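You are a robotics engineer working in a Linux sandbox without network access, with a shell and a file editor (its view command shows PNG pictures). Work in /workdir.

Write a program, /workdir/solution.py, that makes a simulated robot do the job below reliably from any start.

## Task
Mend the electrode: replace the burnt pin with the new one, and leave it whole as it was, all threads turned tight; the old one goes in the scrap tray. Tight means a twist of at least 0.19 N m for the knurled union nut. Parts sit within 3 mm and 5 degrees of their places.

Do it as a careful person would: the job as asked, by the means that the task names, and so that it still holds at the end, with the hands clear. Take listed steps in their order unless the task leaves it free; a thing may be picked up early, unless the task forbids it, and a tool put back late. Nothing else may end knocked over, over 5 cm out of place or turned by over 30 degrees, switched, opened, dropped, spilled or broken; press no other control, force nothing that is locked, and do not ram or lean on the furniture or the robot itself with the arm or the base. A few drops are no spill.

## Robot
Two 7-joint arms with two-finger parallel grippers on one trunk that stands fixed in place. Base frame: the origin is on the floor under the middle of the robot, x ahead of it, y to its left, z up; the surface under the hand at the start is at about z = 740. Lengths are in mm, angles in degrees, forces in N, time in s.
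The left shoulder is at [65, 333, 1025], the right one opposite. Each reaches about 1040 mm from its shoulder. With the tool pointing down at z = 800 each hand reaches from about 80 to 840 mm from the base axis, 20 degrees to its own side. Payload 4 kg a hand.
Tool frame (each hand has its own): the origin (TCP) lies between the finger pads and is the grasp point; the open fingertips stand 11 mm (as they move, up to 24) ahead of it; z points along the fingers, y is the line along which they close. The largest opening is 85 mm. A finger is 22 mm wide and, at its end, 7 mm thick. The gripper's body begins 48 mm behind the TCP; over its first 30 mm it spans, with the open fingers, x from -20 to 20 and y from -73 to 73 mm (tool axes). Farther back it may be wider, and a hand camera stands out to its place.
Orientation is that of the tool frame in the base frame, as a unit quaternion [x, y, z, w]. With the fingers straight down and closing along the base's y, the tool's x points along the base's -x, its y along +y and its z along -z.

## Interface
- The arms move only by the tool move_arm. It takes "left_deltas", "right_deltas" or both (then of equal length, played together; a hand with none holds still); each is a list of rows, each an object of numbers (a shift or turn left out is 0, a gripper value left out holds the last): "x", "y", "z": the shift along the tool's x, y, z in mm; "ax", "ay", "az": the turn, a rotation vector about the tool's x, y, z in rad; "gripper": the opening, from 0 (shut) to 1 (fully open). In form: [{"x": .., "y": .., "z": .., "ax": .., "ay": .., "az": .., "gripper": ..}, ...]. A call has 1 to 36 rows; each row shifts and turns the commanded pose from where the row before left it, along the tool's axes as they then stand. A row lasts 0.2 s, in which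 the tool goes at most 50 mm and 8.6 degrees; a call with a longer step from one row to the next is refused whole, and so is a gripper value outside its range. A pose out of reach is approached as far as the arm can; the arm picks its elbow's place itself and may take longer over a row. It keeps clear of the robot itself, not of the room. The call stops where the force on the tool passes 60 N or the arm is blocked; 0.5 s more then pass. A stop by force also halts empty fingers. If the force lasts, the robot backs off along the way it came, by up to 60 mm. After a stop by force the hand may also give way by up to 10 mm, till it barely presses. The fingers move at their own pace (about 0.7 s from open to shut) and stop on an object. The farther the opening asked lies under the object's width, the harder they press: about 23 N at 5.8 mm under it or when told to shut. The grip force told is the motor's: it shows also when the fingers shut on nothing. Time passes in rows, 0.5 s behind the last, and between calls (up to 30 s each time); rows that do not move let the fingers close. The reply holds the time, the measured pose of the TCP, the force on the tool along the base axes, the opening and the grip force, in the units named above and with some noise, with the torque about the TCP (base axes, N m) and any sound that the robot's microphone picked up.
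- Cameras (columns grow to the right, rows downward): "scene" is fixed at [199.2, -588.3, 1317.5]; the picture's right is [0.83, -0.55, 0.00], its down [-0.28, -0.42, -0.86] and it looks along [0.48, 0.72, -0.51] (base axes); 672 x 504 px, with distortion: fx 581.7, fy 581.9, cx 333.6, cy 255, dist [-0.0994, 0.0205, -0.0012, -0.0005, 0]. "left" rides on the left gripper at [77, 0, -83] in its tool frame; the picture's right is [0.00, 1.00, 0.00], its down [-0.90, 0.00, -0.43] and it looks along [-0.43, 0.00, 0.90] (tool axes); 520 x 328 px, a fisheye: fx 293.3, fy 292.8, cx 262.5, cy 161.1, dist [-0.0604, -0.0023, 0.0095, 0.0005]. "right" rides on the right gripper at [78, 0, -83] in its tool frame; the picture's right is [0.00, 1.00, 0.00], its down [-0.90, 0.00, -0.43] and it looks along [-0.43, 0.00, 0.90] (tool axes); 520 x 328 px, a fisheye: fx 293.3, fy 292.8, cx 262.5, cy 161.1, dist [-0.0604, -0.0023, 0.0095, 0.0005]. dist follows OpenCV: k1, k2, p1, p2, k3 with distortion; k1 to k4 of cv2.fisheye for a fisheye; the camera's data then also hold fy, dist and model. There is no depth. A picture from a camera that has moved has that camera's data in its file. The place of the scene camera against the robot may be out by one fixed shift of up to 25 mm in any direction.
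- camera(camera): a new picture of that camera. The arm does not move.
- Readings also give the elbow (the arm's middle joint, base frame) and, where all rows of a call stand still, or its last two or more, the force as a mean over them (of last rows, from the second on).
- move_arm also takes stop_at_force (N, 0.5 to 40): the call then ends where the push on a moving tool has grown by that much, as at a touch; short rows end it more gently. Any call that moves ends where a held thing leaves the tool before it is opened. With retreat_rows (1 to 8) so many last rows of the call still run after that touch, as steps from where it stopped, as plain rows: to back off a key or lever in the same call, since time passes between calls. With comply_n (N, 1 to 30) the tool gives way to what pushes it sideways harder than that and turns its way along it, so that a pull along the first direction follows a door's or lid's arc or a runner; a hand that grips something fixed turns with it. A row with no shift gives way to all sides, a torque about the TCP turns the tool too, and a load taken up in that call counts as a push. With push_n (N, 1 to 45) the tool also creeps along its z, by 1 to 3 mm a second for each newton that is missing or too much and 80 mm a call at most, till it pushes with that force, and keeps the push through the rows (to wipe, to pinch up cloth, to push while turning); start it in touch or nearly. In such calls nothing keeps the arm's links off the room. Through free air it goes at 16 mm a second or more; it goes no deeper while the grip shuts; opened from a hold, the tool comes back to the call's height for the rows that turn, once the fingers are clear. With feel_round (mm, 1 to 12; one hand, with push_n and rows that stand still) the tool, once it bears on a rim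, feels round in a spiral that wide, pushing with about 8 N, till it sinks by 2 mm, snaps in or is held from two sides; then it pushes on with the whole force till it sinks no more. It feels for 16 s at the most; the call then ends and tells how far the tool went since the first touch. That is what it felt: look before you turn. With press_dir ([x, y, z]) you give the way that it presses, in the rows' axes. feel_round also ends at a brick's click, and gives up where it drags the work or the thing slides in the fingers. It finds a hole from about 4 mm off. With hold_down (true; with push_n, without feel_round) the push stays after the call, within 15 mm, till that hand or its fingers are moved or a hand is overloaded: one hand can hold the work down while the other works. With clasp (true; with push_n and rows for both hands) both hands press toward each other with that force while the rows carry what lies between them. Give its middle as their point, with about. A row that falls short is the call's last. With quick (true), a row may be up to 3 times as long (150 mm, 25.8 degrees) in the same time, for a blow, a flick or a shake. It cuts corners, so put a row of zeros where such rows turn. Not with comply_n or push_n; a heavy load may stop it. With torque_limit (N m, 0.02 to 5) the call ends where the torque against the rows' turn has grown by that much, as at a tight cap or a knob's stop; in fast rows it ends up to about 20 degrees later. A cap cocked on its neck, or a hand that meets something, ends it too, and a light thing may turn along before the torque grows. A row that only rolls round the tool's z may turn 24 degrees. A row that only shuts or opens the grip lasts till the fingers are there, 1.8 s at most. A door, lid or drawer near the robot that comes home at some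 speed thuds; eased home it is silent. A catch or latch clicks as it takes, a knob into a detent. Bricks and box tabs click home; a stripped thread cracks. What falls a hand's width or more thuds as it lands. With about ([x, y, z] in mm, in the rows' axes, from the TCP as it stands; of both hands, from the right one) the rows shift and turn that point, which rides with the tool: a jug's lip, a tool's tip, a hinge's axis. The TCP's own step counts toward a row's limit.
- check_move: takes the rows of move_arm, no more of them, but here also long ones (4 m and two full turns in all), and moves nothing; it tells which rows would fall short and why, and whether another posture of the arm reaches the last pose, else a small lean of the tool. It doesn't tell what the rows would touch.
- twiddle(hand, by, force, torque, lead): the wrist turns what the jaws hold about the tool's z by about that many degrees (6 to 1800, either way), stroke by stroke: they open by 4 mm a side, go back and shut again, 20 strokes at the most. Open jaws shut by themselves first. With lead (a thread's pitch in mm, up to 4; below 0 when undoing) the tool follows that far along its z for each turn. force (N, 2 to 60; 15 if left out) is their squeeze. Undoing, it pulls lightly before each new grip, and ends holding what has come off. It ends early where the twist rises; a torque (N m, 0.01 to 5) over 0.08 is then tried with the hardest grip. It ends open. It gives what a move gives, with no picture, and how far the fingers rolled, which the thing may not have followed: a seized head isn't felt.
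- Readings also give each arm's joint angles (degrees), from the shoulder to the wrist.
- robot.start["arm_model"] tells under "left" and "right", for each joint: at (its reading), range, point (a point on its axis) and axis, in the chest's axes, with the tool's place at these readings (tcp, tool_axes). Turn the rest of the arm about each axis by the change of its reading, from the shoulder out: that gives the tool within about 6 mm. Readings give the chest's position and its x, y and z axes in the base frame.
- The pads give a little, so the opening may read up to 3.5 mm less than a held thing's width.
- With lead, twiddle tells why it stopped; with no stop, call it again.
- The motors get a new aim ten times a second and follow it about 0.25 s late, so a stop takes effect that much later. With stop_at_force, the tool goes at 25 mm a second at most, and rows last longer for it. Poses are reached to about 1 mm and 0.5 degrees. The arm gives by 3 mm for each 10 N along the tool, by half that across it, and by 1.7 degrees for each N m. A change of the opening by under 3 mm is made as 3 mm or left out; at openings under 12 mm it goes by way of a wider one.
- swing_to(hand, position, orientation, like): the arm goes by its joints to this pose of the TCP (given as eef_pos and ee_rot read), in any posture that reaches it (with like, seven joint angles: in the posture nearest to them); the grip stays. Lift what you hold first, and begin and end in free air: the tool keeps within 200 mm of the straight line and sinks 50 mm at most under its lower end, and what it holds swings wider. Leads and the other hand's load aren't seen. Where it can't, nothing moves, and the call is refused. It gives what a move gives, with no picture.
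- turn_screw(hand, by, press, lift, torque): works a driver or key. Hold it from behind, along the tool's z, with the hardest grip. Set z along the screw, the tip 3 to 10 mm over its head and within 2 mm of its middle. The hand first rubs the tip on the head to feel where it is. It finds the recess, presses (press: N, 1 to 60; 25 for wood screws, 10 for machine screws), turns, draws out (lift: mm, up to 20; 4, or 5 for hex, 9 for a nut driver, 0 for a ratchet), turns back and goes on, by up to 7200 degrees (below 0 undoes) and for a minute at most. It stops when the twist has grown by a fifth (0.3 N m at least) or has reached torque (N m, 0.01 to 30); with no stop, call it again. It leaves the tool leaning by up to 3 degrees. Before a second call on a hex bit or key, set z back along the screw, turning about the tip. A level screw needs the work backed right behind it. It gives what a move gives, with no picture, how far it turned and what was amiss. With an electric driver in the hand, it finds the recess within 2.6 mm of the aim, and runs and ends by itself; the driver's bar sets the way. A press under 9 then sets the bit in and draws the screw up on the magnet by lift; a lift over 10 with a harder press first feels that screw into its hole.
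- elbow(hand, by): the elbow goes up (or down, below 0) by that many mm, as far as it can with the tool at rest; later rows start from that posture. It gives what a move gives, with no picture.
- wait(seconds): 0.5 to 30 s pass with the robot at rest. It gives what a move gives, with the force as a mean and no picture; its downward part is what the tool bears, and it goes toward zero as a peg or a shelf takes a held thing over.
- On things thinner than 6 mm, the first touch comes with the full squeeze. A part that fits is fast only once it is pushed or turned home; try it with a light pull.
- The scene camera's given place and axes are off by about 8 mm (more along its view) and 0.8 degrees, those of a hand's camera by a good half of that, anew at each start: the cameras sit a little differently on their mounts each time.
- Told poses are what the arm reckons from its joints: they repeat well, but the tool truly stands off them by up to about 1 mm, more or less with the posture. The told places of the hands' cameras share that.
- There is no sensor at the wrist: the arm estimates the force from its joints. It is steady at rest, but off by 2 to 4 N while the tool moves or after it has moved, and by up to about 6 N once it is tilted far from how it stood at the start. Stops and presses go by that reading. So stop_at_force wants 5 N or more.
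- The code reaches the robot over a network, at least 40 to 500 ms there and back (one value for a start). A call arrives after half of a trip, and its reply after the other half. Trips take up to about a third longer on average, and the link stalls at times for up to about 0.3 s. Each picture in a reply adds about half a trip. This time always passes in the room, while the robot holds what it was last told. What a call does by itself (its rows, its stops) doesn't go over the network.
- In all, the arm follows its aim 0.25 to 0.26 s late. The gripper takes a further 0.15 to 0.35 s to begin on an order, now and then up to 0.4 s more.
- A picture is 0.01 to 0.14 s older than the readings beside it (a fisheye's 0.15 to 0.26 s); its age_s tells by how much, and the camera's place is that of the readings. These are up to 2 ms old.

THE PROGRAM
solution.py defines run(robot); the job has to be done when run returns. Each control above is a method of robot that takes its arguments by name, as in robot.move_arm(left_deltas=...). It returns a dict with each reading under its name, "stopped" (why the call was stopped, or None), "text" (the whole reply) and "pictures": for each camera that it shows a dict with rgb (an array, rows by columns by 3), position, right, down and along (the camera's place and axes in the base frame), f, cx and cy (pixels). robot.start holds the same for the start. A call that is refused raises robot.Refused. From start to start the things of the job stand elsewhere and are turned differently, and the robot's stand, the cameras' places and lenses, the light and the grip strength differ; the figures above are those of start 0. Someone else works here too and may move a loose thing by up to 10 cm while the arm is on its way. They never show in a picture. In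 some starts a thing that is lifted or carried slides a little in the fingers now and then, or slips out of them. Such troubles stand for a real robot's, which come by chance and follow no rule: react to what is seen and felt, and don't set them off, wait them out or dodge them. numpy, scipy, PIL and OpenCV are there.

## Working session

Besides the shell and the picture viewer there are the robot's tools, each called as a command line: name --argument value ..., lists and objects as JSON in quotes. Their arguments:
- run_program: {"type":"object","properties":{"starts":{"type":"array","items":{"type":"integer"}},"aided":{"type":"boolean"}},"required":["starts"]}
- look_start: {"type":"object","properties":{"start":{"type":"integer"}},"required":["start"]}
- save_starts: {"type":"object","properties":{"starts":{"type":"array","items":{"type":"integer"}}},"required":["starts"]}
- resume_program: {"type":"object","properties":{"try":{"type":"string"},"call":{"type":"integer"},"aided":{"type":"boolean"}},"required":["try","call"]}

Start 0 reads:
time: 0.0
left_eef_pos: [462.2, 285.1, 1065.4]
left_ee_rot: [0.001, 1.0, 0.0, 0.0]
left_ft_force: [0.0, 0.0, 0.0]
left_wrist_torque: [0.0, 0.0, 0.0]
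left_grip_width: 85.2
left_grip_force: 0.1
left_joint angles: [57.4, 24.8, 76.7, 89.3, -24.1, 85.1, -159.7]
left_elbow: [166.9, 182.1, 1404.0]
right_eef_pos: [450.4, -88.3, 1123.4]
right_ee_rot: [-0.001, 1.0, 0.0, 0.001]
right_ft_force: [0.0, 0.0, 0.0]
right_wrist_torque: [0.0, 0.0, 0.0]
right_grip_width: 85.2
right_grip_force: 0.2
right_joint angles: [19.2, 21.5, -20.1, 67.0, 7.2, 92.7, 142.4]
right_elbow: [206.1, -285.0, 1417.1]
chest position: [-0.0, 0.1, 1024.9]
chest axes: [[1.0, 0.0004, 0.0], [-0.0004, 1.0, 0.0], [0.0, 0.0, 1.0]]
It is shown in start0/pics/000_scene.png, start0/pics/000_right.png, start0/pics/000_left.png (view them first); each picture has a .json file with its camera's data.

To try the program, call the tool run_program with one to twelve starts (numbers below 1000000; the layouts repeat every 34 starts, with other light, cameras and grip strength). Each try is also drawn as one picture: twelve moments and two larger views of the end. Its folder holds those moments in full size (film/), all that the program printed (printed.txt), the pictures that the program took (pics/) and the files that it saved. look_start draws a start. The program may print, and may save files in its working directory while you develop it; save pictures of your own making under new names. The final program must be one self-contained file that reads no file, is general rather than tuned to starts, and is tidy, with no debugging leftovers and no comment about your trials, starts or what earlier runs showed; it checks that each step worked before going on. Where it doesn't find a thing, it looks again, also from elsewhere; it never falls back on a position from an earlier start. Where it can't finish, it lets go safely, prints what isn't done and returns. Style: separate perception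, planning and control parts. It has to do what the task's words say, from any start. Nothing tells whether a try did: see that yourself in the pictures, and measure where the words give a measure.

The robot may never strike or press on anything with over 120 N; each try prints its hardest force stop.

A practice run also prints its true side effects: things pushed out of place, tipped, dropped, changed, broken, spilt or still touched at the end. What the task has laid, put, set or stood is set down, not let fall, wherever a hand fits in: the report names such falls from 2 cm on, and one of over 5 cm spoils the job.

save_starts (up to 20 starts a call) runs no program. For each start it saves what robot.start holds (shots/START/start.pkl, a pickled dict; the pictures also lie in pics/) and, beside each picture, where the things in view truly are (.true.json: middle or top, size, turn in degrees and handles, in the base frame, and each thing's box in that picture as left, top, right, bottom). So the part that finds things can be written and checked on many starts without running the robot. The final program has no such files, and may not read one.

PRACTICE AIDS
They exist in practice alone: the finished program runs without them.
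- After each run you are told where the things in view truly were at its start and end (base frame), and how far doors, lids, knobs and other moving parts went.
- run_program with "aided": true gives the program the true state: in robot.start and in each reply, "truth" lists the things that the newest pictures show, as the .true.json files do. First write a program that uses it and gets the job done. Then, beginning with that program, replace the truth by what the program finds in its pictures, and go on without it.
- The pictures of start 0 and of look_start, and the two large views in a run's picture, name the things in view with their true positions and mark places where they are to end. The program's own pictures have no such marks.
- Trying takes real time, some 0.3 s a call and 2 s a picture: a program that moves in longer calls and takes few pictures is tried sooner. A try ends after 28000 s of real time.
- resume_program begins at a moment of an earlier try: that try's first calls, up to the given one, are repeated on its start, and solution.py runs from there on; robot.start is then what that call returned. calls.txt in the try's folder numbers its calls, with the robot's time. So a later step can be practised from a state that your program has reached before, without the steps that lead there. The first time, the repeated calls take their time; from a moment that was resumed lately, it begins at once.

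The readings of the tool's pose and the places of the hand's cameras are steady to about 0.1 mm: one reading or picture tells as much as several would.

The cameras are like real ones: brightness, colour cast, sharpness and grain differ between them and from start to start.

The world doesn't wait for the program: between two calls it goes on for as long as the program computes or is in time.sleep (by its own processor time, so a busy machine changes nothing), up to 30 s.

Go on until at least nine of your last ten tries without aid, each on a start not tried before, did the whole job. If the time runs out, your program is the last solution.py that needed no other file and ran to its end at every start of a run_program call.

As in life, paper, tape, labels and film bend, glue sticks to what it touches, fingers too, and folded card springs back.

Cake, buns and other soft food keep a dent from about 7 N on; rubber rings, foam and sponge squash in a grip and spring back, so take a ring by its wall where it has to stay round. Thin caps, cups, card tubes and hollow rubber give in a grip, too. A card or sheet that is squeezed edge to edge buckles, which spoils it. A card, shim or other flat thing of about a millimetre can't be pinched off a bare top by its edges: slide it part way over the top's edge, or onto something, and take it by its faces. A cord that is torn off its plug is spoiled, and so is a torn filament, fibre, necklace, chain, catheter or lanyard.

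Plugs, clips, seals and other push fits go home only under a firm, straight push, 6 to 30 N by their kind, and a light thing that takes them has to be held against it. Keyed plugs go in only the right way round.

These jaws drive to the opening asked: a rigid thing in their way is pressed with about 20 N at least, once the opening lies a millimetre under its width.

```bash
cd /workdir; ls -laR . | head -50; cat start0/pics/*.json; nproc; free -g; python3 -c "import cv2, scipy, numpy; print(cv2.__version__, scipy.__version__, numpy.__version__)"; pip list 2>/dev/null
```

```text
.:
total 16
drwxr-xr-x  4 agent agent 4096 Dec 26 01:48 .
drwxr-xr-x 22 root  root  4096 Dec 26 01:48 ..
drwxr-xr-x  2 agent agent 4096 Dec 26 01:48 pics
drwxr-xr-x  3 agent agent 4096 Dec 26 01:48 start0

./pics:
total 8
drwxr-xr-x 2 agent agent 4096 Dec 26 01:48 .
drwxr-xr-x 4 agent agent 4096 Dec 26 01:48 ..

./start0:
total 12
drwxr-xr-x 3 agent agent 4096 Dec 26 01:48 .
drwxr-xr-x 4 agent agent 4096 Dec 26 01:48 ..
drwxr-xr-x 2 agent agent 4096 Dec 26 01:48 pics

./start0/pics:
total 936
drwxr-xr-x 2 agent agent   4096 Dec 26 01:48 .
drwxr-xr-x 3 agent agent   4096 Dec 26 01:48 ..
-rw-r--r-- 1 agent agent    267 Jan  1  1970 000_left.json
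-rw-r--r-- 1 agent agent 233909 Jan  1  1970 000_left.png
-rw-r--r-- 1 agent agent    270 Jan  1  1970 000_right.json
-rw-r--r-- 1 agent agent 186766 Jan  1  1970 000_right.png
-rw-r--r-- 1 agent agent    276 Jan  1  1970 000_scene.json
-rw-r--r-- 1 agent agent 511299 Jan  1  1970 000_scene.png
{"position": [386.2, 285.7, 1148.5], "right": [0.0009, 1.0, 0.0006], "down": [0.9033, -0.001, 0.429], "along": [0.429, 0.0001, -0.9033], "f": 293.3, "cx": 262.5, "cy": 161.1, "fy": 292.8, "dist": [-0.0604, -0.0023, 0.0095, 0.0005], "model": "fisheye", "age_s": 0.227}{"position": [372.2, -88.2, 1205.3], "right": [-0.0014, 1.0, 0.0003], "down": [0.9025, 0.0012, 0.4307], "along": [0.4307, 0.0008, -0.9025], "f": 293.3, "cx": 262.5, "cy": 161.1, "fy": 292.8, "dist": [-0.0604, -0.0023, 0.0095, 0.0005], "model": "fisheye", "age_s": 0.224}{"position": [199.2, -588.3, 1317.5], "right": [0.8322, -0.5545, 0.0], "down": [-0.2822, -0.4235, -0.8608], "along": [0.4773, 0.7164, -0.5089], "f": 581.7, "cx": 333.6, "cy": 255.0, "fy": 581.9, "dist": [-0.0994, 0.0205, -0.0012, -0.0005, 0], "model": "radial", "age_s": 0.08}2
               total        used        free      shared  buff/cache   available
Mem:               3           0           3           0           0           3
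Swap:              0           0           0
4.12.0 1.16.1 2.3.5
```

View /workdir/start0/pics/000_scene.png

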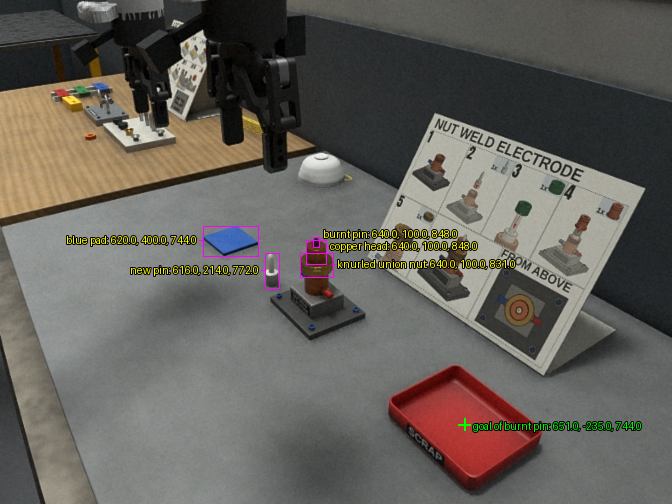

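View /workdir/start0/pics/000_right.png

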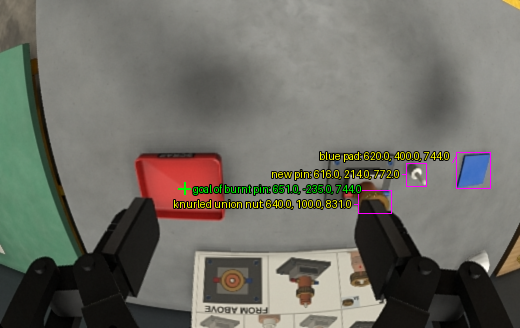

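View /workdir/start0/pics/000_left.png

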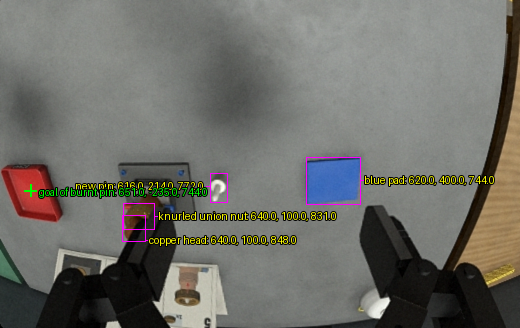

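save_starts --starts '[0,1,2,3,4,5,6,7,8,9,10,11,12,13,14,15,16,17,18,19]'

```text
shots/0: start.pkl, pics/000_scene.true.json, pics/000_right.true.json, pics/000_left.true.json
shots/1: start.pkl, pics/000_scene.true.json, pics/000_right.true.json, pics/000_left.true.json
shots/2: start.pkl, pics/000_scene.true.json, pics/000_right.true.json, pics/000_left.true.json
shots/3: start.pkl, pics/000_scene.true.json, pics/000_right.true.json, pics/000_left.true.json
shots/4: start.pkl, pics/000_scene.true.json, pics/000_right.true.json, pics/000_left.true.json
shots/5: start.pkl, pics/000_scene.true.json, pics/000_right.true.json, pics/000_left.true.json
shots/6: start.pkl, pics/000_scene.true.json, pics/000_right.true.json, pics/000_left.true.json
shots/7: start.pkl, pics/000_scene.true.json, pics/000_right.true.json, pics/000_left.true.json
shots/8: start.pkl, pics/000_scene.true.json, pics/000_right.true.json, pics/000_left.true.json
shots/9: start.pkl, pics/000_scene.true.json, pics/000_right.true.json, pics/000_left.true.json
shots/10: start.pkl, pics/000_scene.true.json, pics/000_right.true.json, pics/000_left.true.json
shots/11: start.pkl, pics/000_scene.true.json, pics/000_right.true.json, pics/000_left.true.json
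shots/12: start.pkl, pics/000_scene.true.json, pics/000_right.true.json, pics/000_left.true.json
shots/13: start.pkl, pics/000_scene.true.json, pics/000_right.true.json, pics/000_left.true.json
shots/14: start.pkl, pics/000_scene.true.json, pics/000_right.true.json, pics/000_left.true.json
shots/15: start.pkl, pics/000_scene.true.json, pics/000_right.true.json, pics/000_left.true.json
shots/16: start.pkl, pics/000_scene.true.json, pics/000_right.true.json, pics/000_left.true.json
shots/17: start.pkl, pics/000_scene.true.json, pics/000_right.true.json, pics/000_left.true.json
shots/18: start.pkl, pics/000_scene.true.json, pics/000_right.true.json, pics/000_left.true.json
shots/19: start.pkl, pics/000_scene.true.json, pics/000_right.true.json, pics/000_left.true.json
```

```bash
cd /workdir; ls -R shots | head -30; cat shots/0/pics/*.true.json; python3 -c "
import pickle
d=pickle.load(open('shots/0/start.pkl','rb'))
for k,v in d.items():
    if k!='pictures': print(k,v)
    else:
        for c,p in v.items(): print(c,{a:(b if a!='rgb' else b.shape) for a,b in p.items()})
"
```

```text
shots:
0
1
10
11
12
13
14
15
16
17
18
19
2
3
4
5
6
7
8
9

shots/0:
pics
start.pkl

shots/0/pics:
000_left.json
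000_left.png
000_left.true.json
{"time_s": 0.0, "things": [{"name": "new pin", "centre": [616.0, 214.0, 772.0], "size": [24.0, 24.0, 64.0], "yaw": -110.0, "tilt": 0, "foot_top_z": [740.0, 804.0], "box": [210, 173, 227, 202]}, {"name": "copper head", "centre": [640.0, 100.0, 848.0], "size": [39.0, 39.0, 36.0], "yaw": -90.0, "tilt": 0, "foot_top_z": [830.0, 866.0], "box": [122, 215, 145, 241]}, {"name": "knurled union nut", "centre": [640.0, 100.0, 831.0], "size": [52.0, 52.0, 18.0], "yaw": -90.0, "tilt": 0, "foot_top_z": [822.0, 840.0], "box": [123, 203, 154, 229]}, {"name": "burnt pin", "centre": [640.0, 100.0, 848.0], "size": [24.0, 24.0, 64.0], "yaw": -90.0, "tilt": 0, "foot_top_z": [816.0, 880.0]}, {"name": "tray", "top": [651.0, -235.0, 744.0], "size": [154.0, 124.0], "yaw": -89.0}, {"name": "blue pad", "centre": [620.0, 400.0, 744.0], "size": [90.0, 80.0, 8.0], "yaw": -86.0, "tilt": 0, "foot_top_z": [740.0, 748.0], "box": [306, 157, 360, 204]}]}{"time_s": 0.0, "things": [{"name": "new pin", "centre": [616.0, 214.0, 772.0], "size": [24.0, 24.0, 64.0], "yaw": -110.0, "tilt": 0, "foot_top_z": [740.0, 804.0], "box": [406, 163, 426, 186]}, {"name": "copper head", "centre": [640.0, 100.0, 848.0], "size": [39.0, 39.0, 36.0], "yaw": -90.0, "tilt": 0, "foot_top_z": [830.0, 866.0]}, {"name": "knurled union nut", "centre": [640.0, 100.0, 831.0], "size": [52.0, 52.0, 18.0], "yaw": -90.0, "tilt": 0, "foot_top_z": [822.0, 840.0], "box": [358, 190, 391, 213]}, {"name": "burnt pin", "centre": [640.0, 100.0, 848.0], "size": [24.0, 24.0, 64.0], "yaw": -90.0, "tilt": 0, "foot_top_z": [816.0, 880.0]}, {"name": "tray", "top": [651.0, -235.0, 744.0], "size": [154.0, 124.0], "yaw": -89.0}, {"name": "blue pad", "centre": [620.0, 400.0, 744.0], "size": [90.0, 80.0, 8.0], "yaw": -86.0, "tilt":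 0, "foot_top_z": [740.0, 748.0], "box": [456, 152, 490, 188]}]}{"time_s": 0.0, "things": [{"name": "new pin", "centre": [616.0, 214.0, 772.0], "size": [24.0, 24.0, 64.0], "yaw": -110.0, "tilt": 0, "foot_top_z": [740.0, 804.0], "box": [265, 253, 279, 288]}, {"name": "copper head", "centre": [640.0, 100.0, 848.0], "size": [39.0, 39.0, 36.0], "yaw": -90.0, "tilt": 0, "foot_top_z": [830.0, 866.0], "box": [306, 240, 326, 264]}, {"name": "knurled union nut", "centre": [640.0, 100.0, 831.0], "size": [52.0, 52.0, 18.0], "yaw": -90.0, "tilt": 0, "foot_top_z": [822.0, 840.0], "box": [300, 253, 333, 277]}, {"name": "burnt pin", "centre": [640.0, 100.0, 848.0], "size": [24.0, 24.0, 64.0], "yaw": -90.0, "tilt": 0, "foot_top_z": [816.0, 880.0], "box": [313, 237, 319, 247]}, {"name": "tray", "top": [651.0, -235.0, 744.0], "size": [154.0, 124.0], "yaw": -89.0}, {"name": "blue pad", "centre": [620.0, 400.0, 744.0], "size": [90.0, 80.0, 8.0], "yaw": -86.0, "tilt": 0, "foot_top_z": [740.0, 748.0], "box": [203, 226, 258, 256]}]}stopped None
text time: 0.0
left_eef_pos: [462.2, 285.1, 1065.4]
left_ee_rot: [0.001, 1.0, 0.0, 0.0]
left_ft_force: [0.0, 0.0, 0.0]
left_wrist_torque: [0.0, 0.0, 0.0]
left_grip_width: 85.2
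left_grip_force: 0.1
left_joint angles: [57.4, 24.8, 76.7, 89.3, -24.1, 85.1, -159.7]
left_elbow: [166.9, 182.1, 1404.0]
right_eef_pos: [450.4, -88.3, 1123.4]
right_ee_rot: [-0.001, 1.0, 0.0, 0.001]
right_ft_force: [0.0, 0.0, 0.0]
right_wrist_torque: [0.0, 0.0, 0.0]
right_grip_width: 85.2
right_grip_force: 0.2
right_joint angles: [19.2, 21.5, -20.1, 67.0, 7.2, 92.7, 142.4]
right_elbow: [206.1, -285.0, 1417.1]
chest position: [-0.0, 0.1, 1024.9]
chest axes: [[1.0, 0.0004, 0.0], [-0.0004, 1.0, 0.0], [0.0, 0.0, 1.0]]
time 0.0
left_eef_pos [462.2, 285.1, 1065.4]
left_ee_rot [0.001, 1.0, 0.0, 0.0]
left_ft_force [0.0, 0.0, 0.0]
left_wrist_torque [0.0, 0.0, 0.0]
left_grip_width 85.2
left_grip_force 0.1
left_joint angles [57.4, 24.8, 76.7, 89.3, -24.1, 85.1, -159.7]
left_elbow [166.9, 182.1, 1404.0]
right_eef_pos [450.4, -88.3, 1123.4]
right_ee_rot [-0.001, 1.0, 0.0, 0.001]
right_ft_force [0.0, 0.0, 0.0]
right_wrist_torque [0.0, 0.0, 0.0]
right_grip_width 85.2
right_grip_force 0.2
right_joint angles [19.2, 21.5, -20.1, 67.0, 7.2, 92.7, 142.4]
right_elbow [206.1, -285.0, 1417.1]
chest position [-0.0, 0.1, 1024.9]
chest axes [[1.0, 0.0004, 0.0], [-0.0004, 1.0, 0.0], [0.0, 0.0, 1.0]]
scene {'position': array([ 199.2, -588.3, 1317.5]), 'right': array([ 0.8322, -0.5545,  0.    ]), 'down': array([-0.2822, -0.4235, -0.8608]), 'along': array([ 0.4773,  0.7164, -0.5089]), 'f': 581.7, 'cx': 333.6, 'cy': 255.0, 'fy': 581.9, 'dist': array([-0.0994,  0.0205, -0.0012, -0.0005,  0.    ]), 'model': 'radial', 'age_s': 0.08, 'rgb': (504, 672, 3)}
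right {'position': array([ 372.2,  -88.2, 1205.3]), 'right': array([-1.4e-03,  1.0e+00,  3.0e-04]), 'down': array([0.9025, 0.0012, 0.4307]), 'along': array([ 4.307e-01,  8.000e-04, -9.025e-01]), 'f': 293.3, 'cx': 262.5, 'cy': 161.1, 'fy': 292.8, 'dist': array([-0.0604, -0.0023,  0.0095,  0.0005]), 'model': 'fisheye', 'age_s': 0.224, 'rgb': (328, 520, 3)}
left {'position': array([ 386.2,  285.7, 1148.5]), 'right': array([9.e-04, 1.e+00, 6.e-04]), 'down': array([ 0.9033, -0.001 ,  0.429 ]), 'along': array([ 4.290e-01,  1.000e-04, -9.033e-01]), 'f': 293.3, 'cx': 262.5, 'cy': 161.1, 'fy': 292.8, 'dist': array([-0.0604, -0.0023,  0.0095,  0.0005]), 'model': 'fisheye', 'age_s': 0.227, 'rgb': (328, 520, 3)}
arm_model {'left': {'at': [57.39, 24.78, 76.73, 89.28, -24.13, 85.14, -159.7], 'range': [[-175.0, 175.0], [-126.0, 126.0], [-175.0, 175.0], [2.0, 145.0], [-175.0, 175.0], [-117.0, 117.0], [-175.0, 175.0]], 'point': [[60.0, 330.0, -128.4], [64.5, 332.9, 0.0], [117.4, 262.1, 191.0], [166.7, 182.2, 379.4], [363.4, 248.5, 359.1], [462.5, 284.8, 350.1], [462.5, 284.7, 182.7]], 'axis': [[0.0, 0.0, -1.0], [0.8424, 0.5389, 0.0], [0.2259, -0.3531, 0.9079], [-0.2828, 0.8681, 0.4079], [0.935, 0.3444, -0.0849], [-0.3456, 0.9384, 0.0007], [-0.0004, 0.0006, -1.0]], 'slides': [False, False, False, False, False, False, False], 'tcp': [462.5, 284.8, 40.6], 'tool_axes': [[-1.0, 0.0015, 0.0004], [0.0015, 1.0, 0.0006], [-0.0004, 0.0006, -1.0]]}, 'right': {'at': [19.17, 21.48, -20.07, 66.98, 7.25, 92.66, 142.44], 'range': [[-175.0, 175.0], [-126.0, 126.0], [-175.0, 175.0], [2.0, 145.0], [-175.0, 175.0], [-117.0, 117.0], [-175.0, 175.0]], 'point': [[60.0, -330.0, -128.4], [61.8, -335.1, 0.0], [136.6, -315.8, 195.8], [205.5, -285.5, 392.3], [366.6, -153.5, 403.0], [450.3, -88.8, 408.0], [450.3, -88.6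, 240.6]], 'axis': [[0.0, 0.0, 1.0], [-0.3284, 0.9446, 0.0], [-0.3459, -0.1202, -0.9305], [-0.6101, 0.7823, 0.1257], [-0.7914, -0.6095, -0.0474], [-0.6102, 0.7923, -0.0004], [-0.001, -0.0003, 1.0]], 'slides': [False, False, False, False, False, False, False], 'tcp': [450.5, -88.6, 98.5], 'tool_axes': [[-1.0, -0.0007, -0.001], [-0.0007, 1.0, 0.0003], [0.001, 0.0003, -1.0]]}}
```

save_starts --starts '[20,21,22,23,24,25,26,27,28,29,30,31,32,33]'

```text
shots/20: start.pkl, pics/000_scene.true.json, pics/000_right.true.json, pics/000_left.true.json
shots/21: start.pkl, pics/000_scene.true.json, pics/000_right.true.json, pics/000_left.true.json
shots/22: start.pkl, pics/000_scene.true.json, pics/000_right.true.json, pics/000_left.true.json
shots/23: start.pkl, pics/000_scene.true.json, pics/000_right.true.json, pics/000_left.true.json
shots/24: start.pkl, pics/000_scene.true.json, pics/000_right.true.json, pics/000_left.true.json
shots/25: start.pkl, pics/000_scene.true.json, pics/000_right.true.json, pics/000_left.true.json
shots/26: start.pkl, pics/000_scene.true.json, pics/000_right.true.json, pics/000_left.true.json
shots/27: start.pkl, pics/000_scene.true.json, pics/000_right.true.json, pics/000_left.true.json
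shots/28: start.pkl, pics/000_scene.true.json, pics/000_right.true.json, pics/000_left.true.json
shots/29: start.pkl, pics/000_scene.true.json, pics/000_right.true.json, pics/000_left.true.json
shots/30: start.pkl, pics/000_scene.true.json, pics/000_right.true.json, pics/000_left.true.json
shots/31: start.pkl, pics/000_scene.true.json, pics/000_right.true.json, pics/000_left.true.json
shots/32: start.pkl, pics/000_scene.true.json, pics/000_right.true.json, pics/000_left.true.json
shots/33: start.pkl, pics/000_scene.true.json, pics/000_right.true.json, pics/000_left.true.json
```

```bash
cd /workdir; python3 -c "
import pickle, json, numpy as np, cv2
for s in range(20):
    d=pickle.load(open(f'shots/{s}/start.pkl','rb'))
    T={}
    for c in ['scene','left','right']:
        for t in json.load(open(f'shots/{s}/pics/000_{c}.true.json'))['things']: T[t['name']]=t
    print(s, d['left_eef_pos'], d['right_eef_pos'], d['chest position'], d['pictures']['scene']['position'])
    for n,t in T.items(): print('    ',n,t.get('centre',t.get('top')),t['size'],t['yaw'],t.get('foot_top_z'))
d=pickle.load(open('shots/0/start.pkl','rb'))
im=d['pictures']['scene']['rgb']
cv2.imwrite('pics/a.png',cv2.resize(im[100:390,250:660,::-1],None,fx=3.5,fy=3.5,interpolation=cv2.INTER_CUBIC))
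"
```

```text
0 [462.2, 285.1, 1065.4] [450.4, -88.3, 1123.4] [-0.0, 0.1, 1024.9] [ 199.2 -588.3 1317.5]
     new pin [616.0, 214.0, 772.0] [24.0, 24.0, 64.0] -110.0 [740.0, 804.0]
     copper head [640.0, 100.0, 848.0] [39.0, 39.0, 36.0] -90.0 [830.0, 866.0]
     knurled union nut [640.0, 100.0, 831.0] [52.0, 52.0, 18.0] -90.0 [822.0, 840.0]
     burnt pin [640.0, 100.0, 848.0] [24.0, 24.0, 64.0] -90.0 [816.0, 880.0]
     tray [651.0, -235.0, 744.0] [154.0, 124.0] -89.0 None
     blue pad [620.0, 400.0, 744.0] [90.0, 80.0, 8.0] -86.0 [740.0, 748.0]
1 [421.0, 184.9, 1093.9] [404.0, -220.7, 1155.2] [0.1, -0.1, 1024.7] [ 337.5 -621.6 1516.4]
     new pin [556.0, 134.0, 772.0] [24.0, 24.0, 64.0] 6.0 [740.0, 804.0]
     copper head [640.0, 0.0, 848.0] [39.0, 39.0, 36.0] -90.0 [830.0, 866.0]
     knurled union nut [640.0, 0.0, 831.0] [52.0, 52.0, 18.0] -90.0 [822.0, 840.0]
     burnt pin [640.0, 0.0, 848.0] [24.0, 24.0, 64.0] -90.0 [816.0, 880.0]
     tray [521.0, -290.0, 744.0] [154.0, 124.0] -85.0 None
     blue pad [620.0, 300.0, 744.0] [90.0, 80.0, 8.0] -86.0 [740.0, 748.0]
     scrap tray [521.0, -290.0, 755.0] [160.0, 130.0, 30.0] -85.0 [740.0, 770.0]
2 [422.6, 181.7, 1079.9] [429.0, -165.6, 1112.7] [0.1, -0.1, 1024.9] [ 344.   710.1 1837.3]
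     new pin [536.0, 236.0, 780.0] [24.0, 24.0, 64.0] 106.0 [748.0, 812.0]
     copper head [690.0, 50.0, 848.0] [39.0, 39.0, 36.0] -90.0 [830.0, 866.0]
     knurled union nut [690.0, 50.0, 831.0] [52.0, 52.0, 18.0] -90.0 [822.0, 840.0]
     burnt pin [690.0, 50.0, 848.0] [24.0, 24.0, 64.0] -90.0 [816.0, 880.0]
     tray [612.0, -216.0, 744.0] [154.0, 124.0] -61.0 None
     blue pad [577.0, 222.0, 744.0] [90.0, 80.0, 8.0] -80.0 [740.0, 748.0]
     scrap tray [612.0, -216.0, 755.0] [160.0, 130.0, 30.0] -61.0 [740.0, 770.0]
3 [409.6, 207.9, 1162.9] [448.1, -102.6, 1085.8] [-0.0, 0.1, 1024.8] [  158.8 -1076.4  2163.7]
     new pin [550.0, 465.0, 772.0] [24.0, 24.0, 64.0] 15.0 [740.0, 804.0]
     copper head [690.0, 50.0, 848.0] [39.0, 39.0, 36.0] -90.0 [830.0, 866.0]
     knurled union nut [690.0, 50.0, 831.0] [52.0, 52.0, 18.0] -90.0 [822.0, 840.0]
     tray [726.0, -288.0, 744.0] [154.0, 124.0] -118.0 None
4 [440.6, 131.2, 1139.1] [418.2, -191.2, 1122.0] [0.2, 0.0, 1024.9] [ 535.  -719.7 1422.6]
     new pin [642.0, 310.0, 772.0] [24.0, 24.0, 64.0] 16.0 [740.0, 804.0]
     copper head [640.0, -100.0, 848.0] [39.0, 39.0, 36.0] -90.0 [830.0, 866.0]
     knurled union nut [640.0, -100.0, 831.0] [52.0, 52.0, 18.0] -90.0 [822.0, 840.0]
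     burnt pin [640.0, -100.0, 848.0] [24.0, 24.0, 64.0] -90.0 [816.0, 880.0]
     tray [585.0, -300.0, 744.0] [154.0, 124.0] -64.0 None
     scrap tray [585.0, -300.0, 755.0] [160.0, 130.0, 30.0] -64.0 [740.0, 770.0]
     blue pad [620.0, 200.0, 744.0] [90.0, 80.0, 8.0] -86.0 [740.0, 748.0]
5 [413.4, 200.2, 1096.6] [451.2, -89.0, 1112.1] [0.1, 0.1, 1024.9] [ 361.8 -861.  1683.5]
     new pin [701.0, 321.0, 772.0] [24.0, 24.0, 64.0] 25.0 [740.0, 804.0]
     copper head [640.0, 100.0, 848.0] [39.0, 39.0, 36.0] -90.0 [830.0, 866.0]
     knurled union nut [640.0, 100.0, 831.0] [52.0, 52.0, 18.0] -90.0 [822.0, 840.0]
     burnt pin [640.0, 100.0, 848.0] [24.0, 24.0, 64.0] -90.0 [816.0, 880.0]
     tray [566.0, -229.0, 744.0] [154.0, 124.0] -68.0 None
     scrap tray [566.0, -229.0, 755.0] [160.0, 130.0, 30.0] -68.0 [740.0, 770.0]
6 [433.8, 151.8, 1108.7] [408.7, -210.1, 1120.2] [-0.1, 0.0, 1024.7] [ 318.6  480.9 1455.5]
     new pin [545.0, 176.0, 772.0] [24.0, 24.0, 64.0] -79.0 [740.0, 804.0]
     copper head [640.0, 0.0, 848.0] [39.0, 39.0, 36.0] -90.0 [830.0, 866.0]
     knurled union nut [640.0, 0.0, 831.0] [52.0, 52.0, 18.0] -90.0 [822.0, 840.0]
     burnt pin [640.0, 0.0, 848.0] [24.0, 24.0, 64.0] -90.0 [816.0, 880.0]
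     tray [610.0, -227.0, 744.0] [154.0, 124.0] -112.0 None
     scrap tray [610.0, -227.0, 755.0] [160.0, 130.0, 30.0] -112.0 [740.0, 770.0]
     blue pad [620.0, 300.0, 744.0] [90.0, 80.0, 8.0] -86.0 [740.0, 748.0]
7 [403.8, 220.5, 1158.0] [433.8, -153.0, 1086.7] [-0.0, 0.1, 1024.8] [ 362.2 -999.6 1612.3]
     new pin [652.0, 212.0, 772.0] [24.0, 24.0, 64.0] 35.0 [740.0, 804.0]
     copper head [640.0, 50.0, 848.0] [39.0, 39.0, 36.0] -90.0 [830.0, 866.0]
     knurled union nut [640.0, 50.0, 831.0] [52.0, 52.0, 18.0] -90.0 [822.0, 840.0]
     burnt pin [640.0, 50.0, 848.0] [24.0, 24.0, 64.0] -90.0 [816.0, 880.0]
     tray [585.0, -264.0, 744.0] [154.0, 124.0] -100.0 None
     scrap tray [585.0, -264.0, 755.0] [160.0, 130.0, 30.0] -100.0 [740.0, 770.0]
8 [392.4, 241.4, 1103.7] [440.0, -133.1, 1066.7] [-0.0, 0.0, 1025.0] [ 427.4 -470.3 1576.5]
     new pin [485.0, 218.0, 752.0] [24.0, 24.0, 64.0] 111.0 [738.0, 766.0]
     copper head [640.0, 100.0, 848.0] [39.0, 39.0, 36.0] -90.0 [830.0, 866.0]
     knurled union nut [640.0, 100.0, 831.0] [52.0, 52.0, 18.0] -90.0 [822.0, 840.0]
     burnt pin [640.0, 100.0, 848.0] [24.0, 24.0, 64.0] -90.0 [816.0, 880.0]
     tray [602.0, -187.0, 744.0] [154.0, 124.0] -114.0 None
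     scrap tray [602.0, -187.0, 755.0] [160.0, 130.0, 30.0] -114.0 [740.0, 770.0]
     blue pad [555.0, 284.0, 744.0] [90.0, 80.0, 8.0] -69.0 [740.0, 748.0]
9 [469.1, 274.4, 1080.6] [423.3, -179.7, 1150.9] [0.1, 0.1, 1024.9] [ 135.2 -743.  1662. ]
     new pin [735.0, 181.0, 772.0] [24.0, 24.0, 64.0] -52.0 [740.0, 804.0]
     copper head [640.0, 50.0, 848.0] [39.0, 39.0, 36.0] -90.0 [830.0, 866.0]
     knurled union nut [640.0, 50.0, 831.0] [52.0, 52.0, 18.0] -90.0 [822.0, 840.0]
     burnt pin [640.0, 50.0, 848.0] [24.0, 24.0, 64.0] -90.0 [816.0, 880.0]
     tray [578.0, -176.0, 744.0] [154.0, 124.0] -82.0 None
     blue pad [620.0, 350.0, 744.0] [90.0, 80.0, 8.0] -86.0 [740.0, 748.0]
     scrap tray [578.0, -176.0, 755.0] [160.0, 130.0, 30.0] -82.0 [740.0, 770.0]
10 [480.1, 254.1, 1059.4] [363.1, -98.4, 1138.3] [-0.1, -0.1, 1024.8] [ 166.7  890.  1631.2]
     new pin [523.0, 155.0, 772.0] [24.0, 24.0, 64.0] -165.0 [740.0, 804.0]
     copper head [640.0, 100.0, 848.0] [39.0, 39.0, 36.0] -90.0 [830.0, 866.0]
     knurled union nut [640.0, 100.0, 831.0] [52.0, 52.0, 18.0] -90.0 [822.0, 840.0]
     burnt pin [640.0, 100.0, 848.0] [24.0, 24.0, 64.0] -90.0 [816.0, 880.0]
     tray [544.0, -112.0, 744.0] [154.0, 124.0] -79.0 None
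     blue pad [620.0, 400.0, 744.0] [90.0, 80.0, 8.0] -86.0 [740.0, 748.0]
     scrap tray [544.0, -112.0, 755.0] [160.0, 130.0, 30.0] -79.0 [740.0, 770.0]
11 [394.8, 235.3, 1142.2] [444.6, -116.9, 1070.5] [-0.0, 0.0, 1024.9] [ 370.1  491.6 1591.9]
     new pin [563.0, 252.0, 772.0] [24.0, 24.0, 64.0] -130.0 [740.0, 804.0]
     copper head [690.0, 50.0, 848.0] [39.0, 39.0, 36.0] -90.0 [830.0, 866.0]
     knurled union nut [690.0, 50.0, 831.0] [52.0, 52.0, 18.0] -90.0 [822.0, 840.0]
     burnt pin [690.0, 50.0, 848.0] [24.0, 24.0, 64.0] -90.0 [816.0, 880.0]
     tray [771.0, -257.0, 744.0] [154.0, 124.0] -98.0 None
12 [351.5, 133.7, 1160.9] [401.1, -224.6, 1121.2] [0.0, 0.2, 1024.9] [ 614.6 -892.8 1389.2]
     new pin [610.0, 168.0, 772.0] [24.0, 24.0, 64.0] 111.0 [740.0, 804.0]
     copper head [690.0, -50.0, 848.0] [39.0, 39.0, 36.0] -90.0 [830.0, 866.0]
     knurled union nut [690.0, -50.0, 831.0] [52.0, 52.0, 18.0] -90.0 [822.0, 840.0]
     burnt pin [690.0, -50.0, 848.0] [24.0, 24.0, 64.0] -90.0 [816.0, 880.0]
     tray [628.0, -394.0, 744.0] [154.0, 124.0] -104.0 None
13 [426.6, 170.7, 1120.4] [364.2, -94.4, 1160.1] [-0.0, 0.1, 1025.0] [  39.4 -661.5 1686. ]
     new pin [636.0, 199.0, 772.0] [24.0, 24.0, 64.0] 174.0 [740.0, 804.0]
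     copper head [690.0, 50.0, 848.0] [39.0, 39.0, 36.0] -90.0 [830.0, 866.0]
     knurled union nut [690.0, 50.0, 831.0] [52.0, 52.0, 18.0] -90.0 [822.0, 840.0]
     burnt pin [690.0, 50.0, 848.0] [24.0, 24.0, 64.0] -90.0 [816.0, 880.0]
     tray [634.0, -191.0, 744.0] [154.0, 124.0] -86.0 None
14 [428.5, 164.8, 1101.7] [405.1, -216.7, 1122.3] [-0.1, -0.2, 1024.8] [ 397.4 -550.8 1602.8]
     new pin [533.0, 311.0, 772.0] [24.0, 24.0, 64.0] -144.0 [740.0, 804.0]
     copper head [640.0, -100.0, 848.0] [39.0, 39.0, 36.0] -90.0 [830.0, 866.0]
     knurled union nut [640.0, -100.0, 831.0] [52.0, 52.0, 18.0] -90.0 [822.0, 840.0]
     burnt pin [640.0, -100.0, 848.0] [24.0, 24.0, 64.0] -90.0 [816.0, 880.0]
     tray [495.0, -322.0, 744.0] [154.0, 124.0] -63.0 None
     scrap tray [495.0, -322.0, 755.0] [160.0, 130.0, 30.0] -63.0 [740.0, 770.0]
     blue pad [620.0, 200.0, 744.0] [90.0, 80.0, 8.0] -86.0 [740.0, 748.0]
15 [441.7, 127.1, 1065.5] [368.2, -275.9, 1162.6] [0.1, 0.1, 1024.8] [ 115.  -751.  1430.9]
     new pin [503.0, 161.0, 780.0] [24.0, 24.0, 64.0] -10.0 [748.0, 812.0]
     copper head [640.0, -100.0, 848.0] [39.0, 39.0, 36.0] -90.0 [830.0, 866.0]
     knurled union nut [640.0, -100.0, 831.0] [52.0, 52.0, 18.0] -90.0 [822.0, 840.0]
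     burnt pin [640.0, -100.0, 848.0] [24.0, 24.0, 64.0] -90.0 [816.0, 880.0]
     tray [623.0, -429.0, 744.0] [154.0, 124.0] -100.0 None
     blue pad [497.0, 116.0, 744.0] [90.0, 80.0, 8.0] -68.0 [740.0, 748.0]
16 [450.6, 304.3, 1058.7] [363.3, -98.2, 1147.6] [-0.1, -0.1, 1024.9] [ 271.4 -501.5 1474.1]
     new pin [585.0, 65.0, 772.0] [24.0, 24.0, 64.0] -66.0 [740.0, 804.0]
     copper head [690.0, 150.0, 848.0] [39.0, 39.0, 36.0] -90.0 [830.0, 866.0]
     knurled union nut [690.0, 150.0, 831.0] [52.0, 52.0, 18.0] -90.0 [822.0, 840.0]
     burnt pin [690.0, 150.0, 848.0] [24.0, 24.0, 64.0] -90.0 [816.0, 880.0]
     tray [688.0, -161.0, 744.0] [154.0, 124.0] -71.0 None
     blue pad [670.0, 450.0, 744.0] [90.0, 80.0, 8.0] -86.0 [740.0, 748.0]
17 [442.4, 315.9, 1133.8] [437.8, -142.1, 1090.1] [-0.0, -0.0, 1024.6] [ 522.2 -448.1 1592. ]
     new pin [786.0, 484.0, 772.0] [24.0, 24.0, 64.0] 117.0 [740.0, 804.0]
     copper head [690.0, 100.0, 848.0] [39.0, 39.0, 36.0] -90.0 [830.0, 866.0]
     knurled union nut [690.0, 100.0, 831.0] [52.0, 52.0, 18.0] -90.0 [822.0, 840.0]
     burnt pin [690.0, 100.0, 848.0] [24.0, 24.0, 64.0] -90.0 [816.0, 880.0]
     tray [576.0, -176.0, 744.0] [154.0, 124.0] -55.0 None
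     scrap tray [576.0, -176.0, 755.0] [160.0, 130.0, 30.0] -55.0 [740.0, 770.0]
18 [418.8, 189.4, 1148.7] [428.3, -165.8, 1134.7] [-0.1, 0.0, 1025.0] [  -7.6  834.5 1607.3]
     new pin [739.0, 288.0, 772.0] [24.0, 24.0, 64.0] 66.0 [740.0, 804.0]
     copper head [640.0, 100.0, 848.0] [39.0, 39.0, 36.0] -90.0 [830.0, 866.0]
     knurled union nut [640.0, 100.0, 831.0] [52.0, 52.0, 18.0] -90.0 [822.0, 840.0]
     burnt pin [640.0, 100.0, 848.0] [24.0, 24.0, 64.0] -90.0 [816.0, 880.0]
     tray [521.0, -250.0, 744.0] [154.0, 124.0] -99.0 None
     scrap tray [521.0, -250.0, 755.0] [160.0, 130.0, 30.0] -99.0 [740.0, 770.0]
19 [415.3, 199.2, 1078.9] [491.6, -232.1, 1060.7] [0.0, 0.2, 1024.9] [ 373.1  627.1 1495.1]
     new pin [467.0, 105.0, 772.0] [24.0, 24.0, 64.0] -139.0 [740.0, 804.0]
     copper head [640.0, 50.0, 848.0] [39.0, 39.0, 36.0] -90.0 [830.0, 866.0]
     knurled union nut [640.0, 50.0, 831.0] [52.0, 52.0, 18.0] -90.0 [822.0, 840.0]
     burnt pin [640.0, 50.0, 848.0] [24.0, 24.0, 64.0] -90.0 [816.0, 880.0]
     tray [498.0, -165.0, 744.0] [154.0, 124.0] -108.0 None
     scrap tray [498.0, -165.0, 755.0] [160.0, 130.0, 30.0] -108.0 [740.0, 770.0]
     blue pad [620.0, 350.0, 744.0] [90.0, 80.0, 8.0] -86.0 [740.0, 748.0]
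```

View /workdir/pics/a.png

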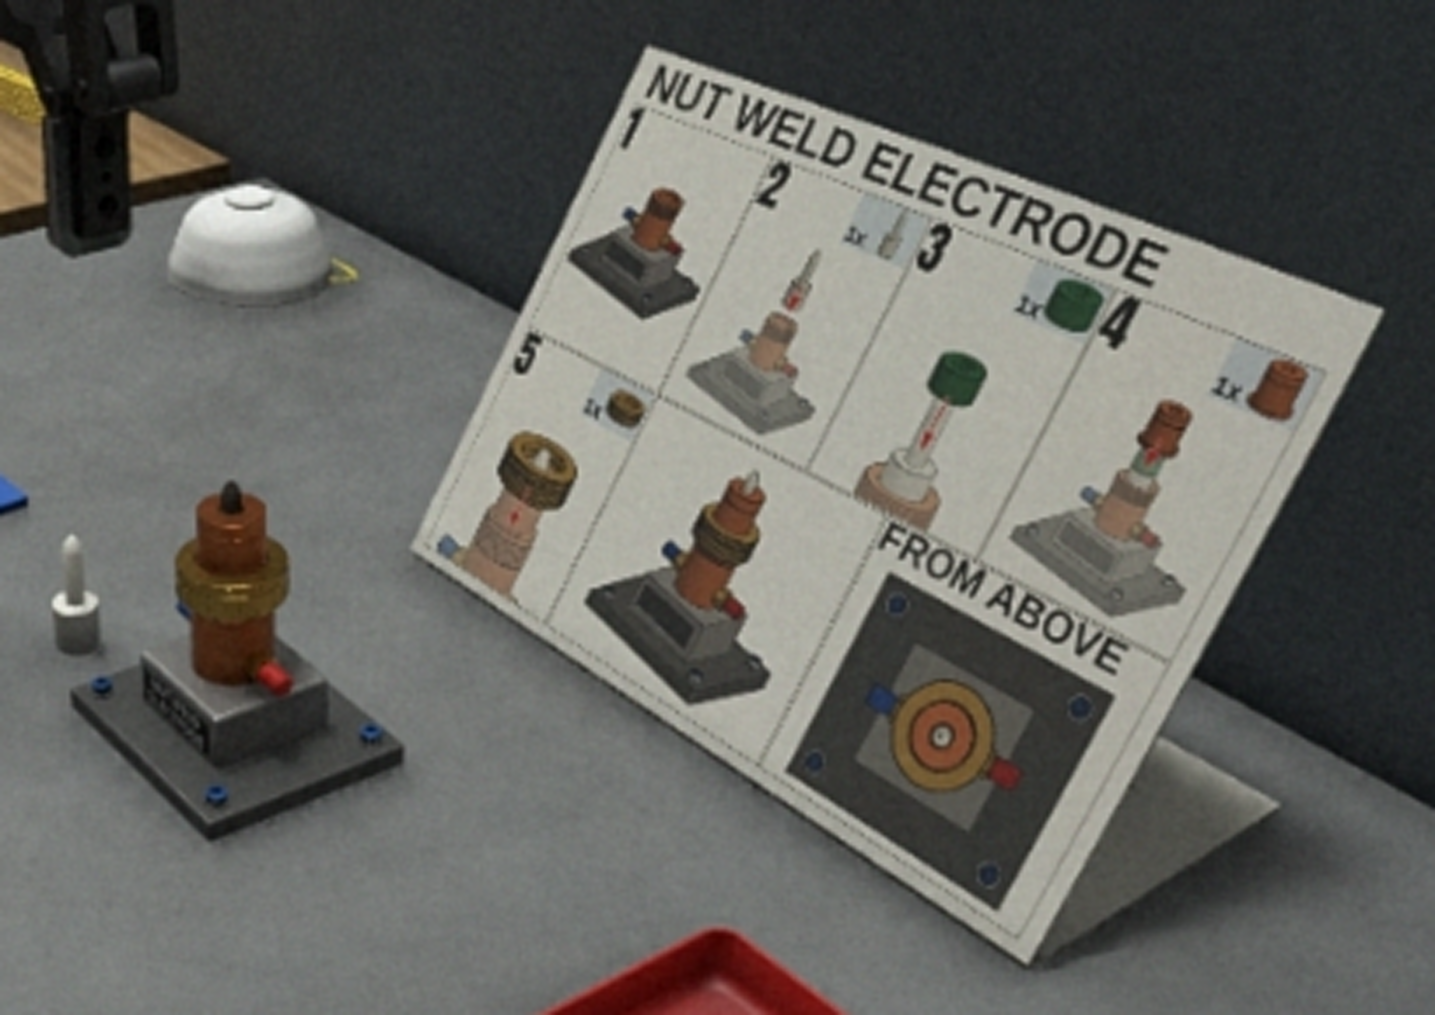

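```bash
cd /workdir; mkdir -p dev; cat > dev/util.py <<'E'
import pickle, json, numpy as np, cv2
def load(s):
    d=pickle.load(open(f'/workdir/shots/{s}/start.pkl','rb'))
    T={}
    for c in ['scene','left','right']:
        for t in json.load(open(f'/workdir/shots/{s}/pics/000_{c}.true.json'))['things']: T[t['name']]=t
    return d,T
def montage(ims,cols,path=None):
    h=max(i.shape[0] for i in ims); w=max(i.shape[1] for i in ims)
    rows=(len(ims)+cols-1)//cols
    M=np.zeros((rows*h,cols*w,3),np.uint8)
    for k,i in enumerate(ims):
        r,c=divmod(k,cols); M[r*h:r*h+i.shape[0],c*w:c*w+i.shape[1]]=i
    if path: cv2.imwrite(path,M[:,:,::-1])
    return M
def label(im,t):
    im=np.ascontiguousarray(im).copy()
    cv2.putText(im,str(t),(4,18),cv2.FONT_HERSHEY_SIMPLEX,0.6,(255,255,0),2); return im
E
cd dev; python3 -c "
from util import *
for k in range(3):
    montage([label(load(s)[0]['pictures']['scene']['rgb'],s) for s in range(k*12,min(34,k*12+12))],3,f'../pics/m{k}.png')
for s in range(34):
    d,T=load(s)
    print(s,'pin',T['new pin']['centre'],T['new pin']['tilt'],T['new pin']['yaw'],'el',T['copper head']['centre'][:2],'tray',T['tray']['top'][:2],T['tray']['yaw'],'pad',T.get('blue pad',{}).get('centre'), [n for n in T if n not in ('new pin','copper head','knurled union nut','burnt pin','tray','blue pad','scrap tray')])
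"
```

```text
0 pin [616.0, 214.0, 772.0] 0 -110.0 el [640.0, 100.0] tray [651.0, -235.0] -89.0 pad [620.0, 400.0, 744.0] []
1 pin [556.0, 134.0, 772.0] 0 6.0 el [640.0, 0.0] tray [521.0, -290.0] -85.0 pad [620.0, 300.0, 744.0] []
2 pin [536.0, 236.0, 780.0] 0 106.0 el [690.0, 50.0] tray [612.0, -216.0] -61.0 pad [577.0, 222.0, 744.0] []
3 pin [550.0, 465.0, 772.0] 0 15.0 el [690.0, 50.0] tray [726.0, -288.0] -118.0 pad None []
4 pin [642.0, 310.0, 772.0] 0 16.0 el [640.0, -100.0] tray [585.0, -300.0] -64.0 pad [620.0, 200.0, 744.0] []
5 pin [701.0, 321.0, 772.0] 0 25.0 el [640.0, 100.0] tray [566.0, -229.0] -68.0 pad None []
6 pin [545.0, 176.0, 772.0] 0 -79.0 el [640.0, 0.0] tray [610.0, -227.0] -112.0 pad [620.0, 300.0, 744.0] []
7 pin [652.0, 212.0, 772.0] 0 35.0 el [640.0, 50.0] tray [585.0, -264.0] -100.0 pad None []
8 pin [485.0, 218.0, 752.0] 90 111.0 el [640.0, 100.0] tray [602.0, -187.0] -114.0 pad [555.0, 284.0, 744.0] []
9 pin [735.0, 181.0, 772.0] 0 -52.0 el [640.0, 50.0] tray [578.0, -176.0] -82.0 pad [620.0, 350.0, 744.0] []
10 pin [523.0, 155.0, 772.0] 0 -165.0 el [640.0, 100.0] tray [544.0, -112.0] -79.0 pad [620.0, 400.0, 744.0] []
11 pin [563.0, 252.0, 772.0] 0 -130.0 el [690.0, 50.0] tray [771.0, -257.0] -98.0 pad None []
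12 pin [610.0, 168.0, 772.0] 0 111.0 el [690.0, -50.0] tray [628.0, -394.0] -104.0 pad None []
13 pin [636.0, 199.0, 772.0] 0 174.0 el [690.0, 50.0] tray [634.0, -191.0] -86.0 pad None []
14 pin [533.0, 311.0, 772.0] 0 -144.0 el [640.0, -100.0] tray [495.0, -322.0] -63.0 pad [620.0, 200.0, 744.0] []
15 pin [503.0, 161.0, 780.0] 0 -10.0 el [640.0, -100.0] tray [623.0, -429.0] -100.0 pad [497.0, 116.0, 744.0] []
16 pin [585.0, 65.0, 772.0] 0 -66.0 el [690.0, 150.0] tray [688.0, -161.0] -71.0 pad [670.0, 450.0, 744.0] []
17 pin [786.0, 484.0, 772.0] 0 117.0 el [690.0, 100.0] tray [576.0, -176.0] -55.0 pad None []
18 pin [739.0, 288.0, 772.0] 0 66.0 el [640.0, 100.0] tray [521.0, -250.0] -99.0 pad None []
19 pin [467.0, 105.0, 772.0] 0 -139.0 el [640.0, 50.0] tray [498.0, -165.0] -108.0 pad [620.0, 350.0, 744.0] []
20 pin [741.0, 176.0, 772.0] 0 -45.0 el [690.0, 50.0] tray [627.0, -203.0] -65.0 pad None []
21 pin [657.0, 271.0, 772.0] 0 165.0 el [640.0, 100.0] tray [750.0, -246.0] -88.0 pad None []
22 pin [545.0, 7.0, 772.0] 0 -40.0 el [640.0, -100.0] tray [523.0, -288.0] -69.0 pad [620.0, 200.0, 744.0] []
23 pin [514.0, 185.0, 772.0] 0 125.0 el [640.0, -50.0] tray [584.0, -387.0] -63.0 pad None []
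24 pin [666.0, 112.0, 772.0] 0 97.0 el [640.0, 0.0] tray [616.0, -182.0] -98.0 pad [620.0, 300.0, 744.0] []
25 pin [653.0, 138.0, 772.0] 0 157.0 el [640.0, 0.0] tray [689.0, -268.0] -126.0 pad [620.0, 300.0, 744.0] []
26 pin [816.0, 253.0, 772.0] 0 174.0 el [640.0, 100.0] tray [642.0, -189.0] -72.0 pad None []
27 pin [604.0, 208.0, 772.0] 0 -19.0 el [640.0, 0.0] tray [550.0, -220.0] -78.0 pad [620.0, 300.0, 744.0] []
28 pin [698.0, 199.0, 772.0] 0 126.0 el [690.0, 50.0] tray [609.0, -213.0] -56.0 pad None []
29 pin [705.0, 3.0, 772.0] 0 -165.0 el [640.0, 100.0] tray [555.0, -144.0] -74.0 pad [620.0, 400.0, 744.0] []
30 pin [693.0, 166.0, 772.0] 0 176.0 el [640.0, 0.0] tray [649.0, -232.0] -101.0 pad None []
31 pin [589.0, 351.0, 772.0] 0 143.0 el [690.0, 50.0] tray [556.0, -191.0] -104.0 pad None []
32 pin [479.0, 275.0, 772.0] 0 160.0 el [640.0, 50.0] tray [595.0, -214.0] -96.0 pad [620.0, 350.0, 744.0] []
33 pin [706.0, 22.0, 772.0] 0 -76.0 el [640.0, -100.0] tray [658.0, -409.0] -76.0 pad None []
```

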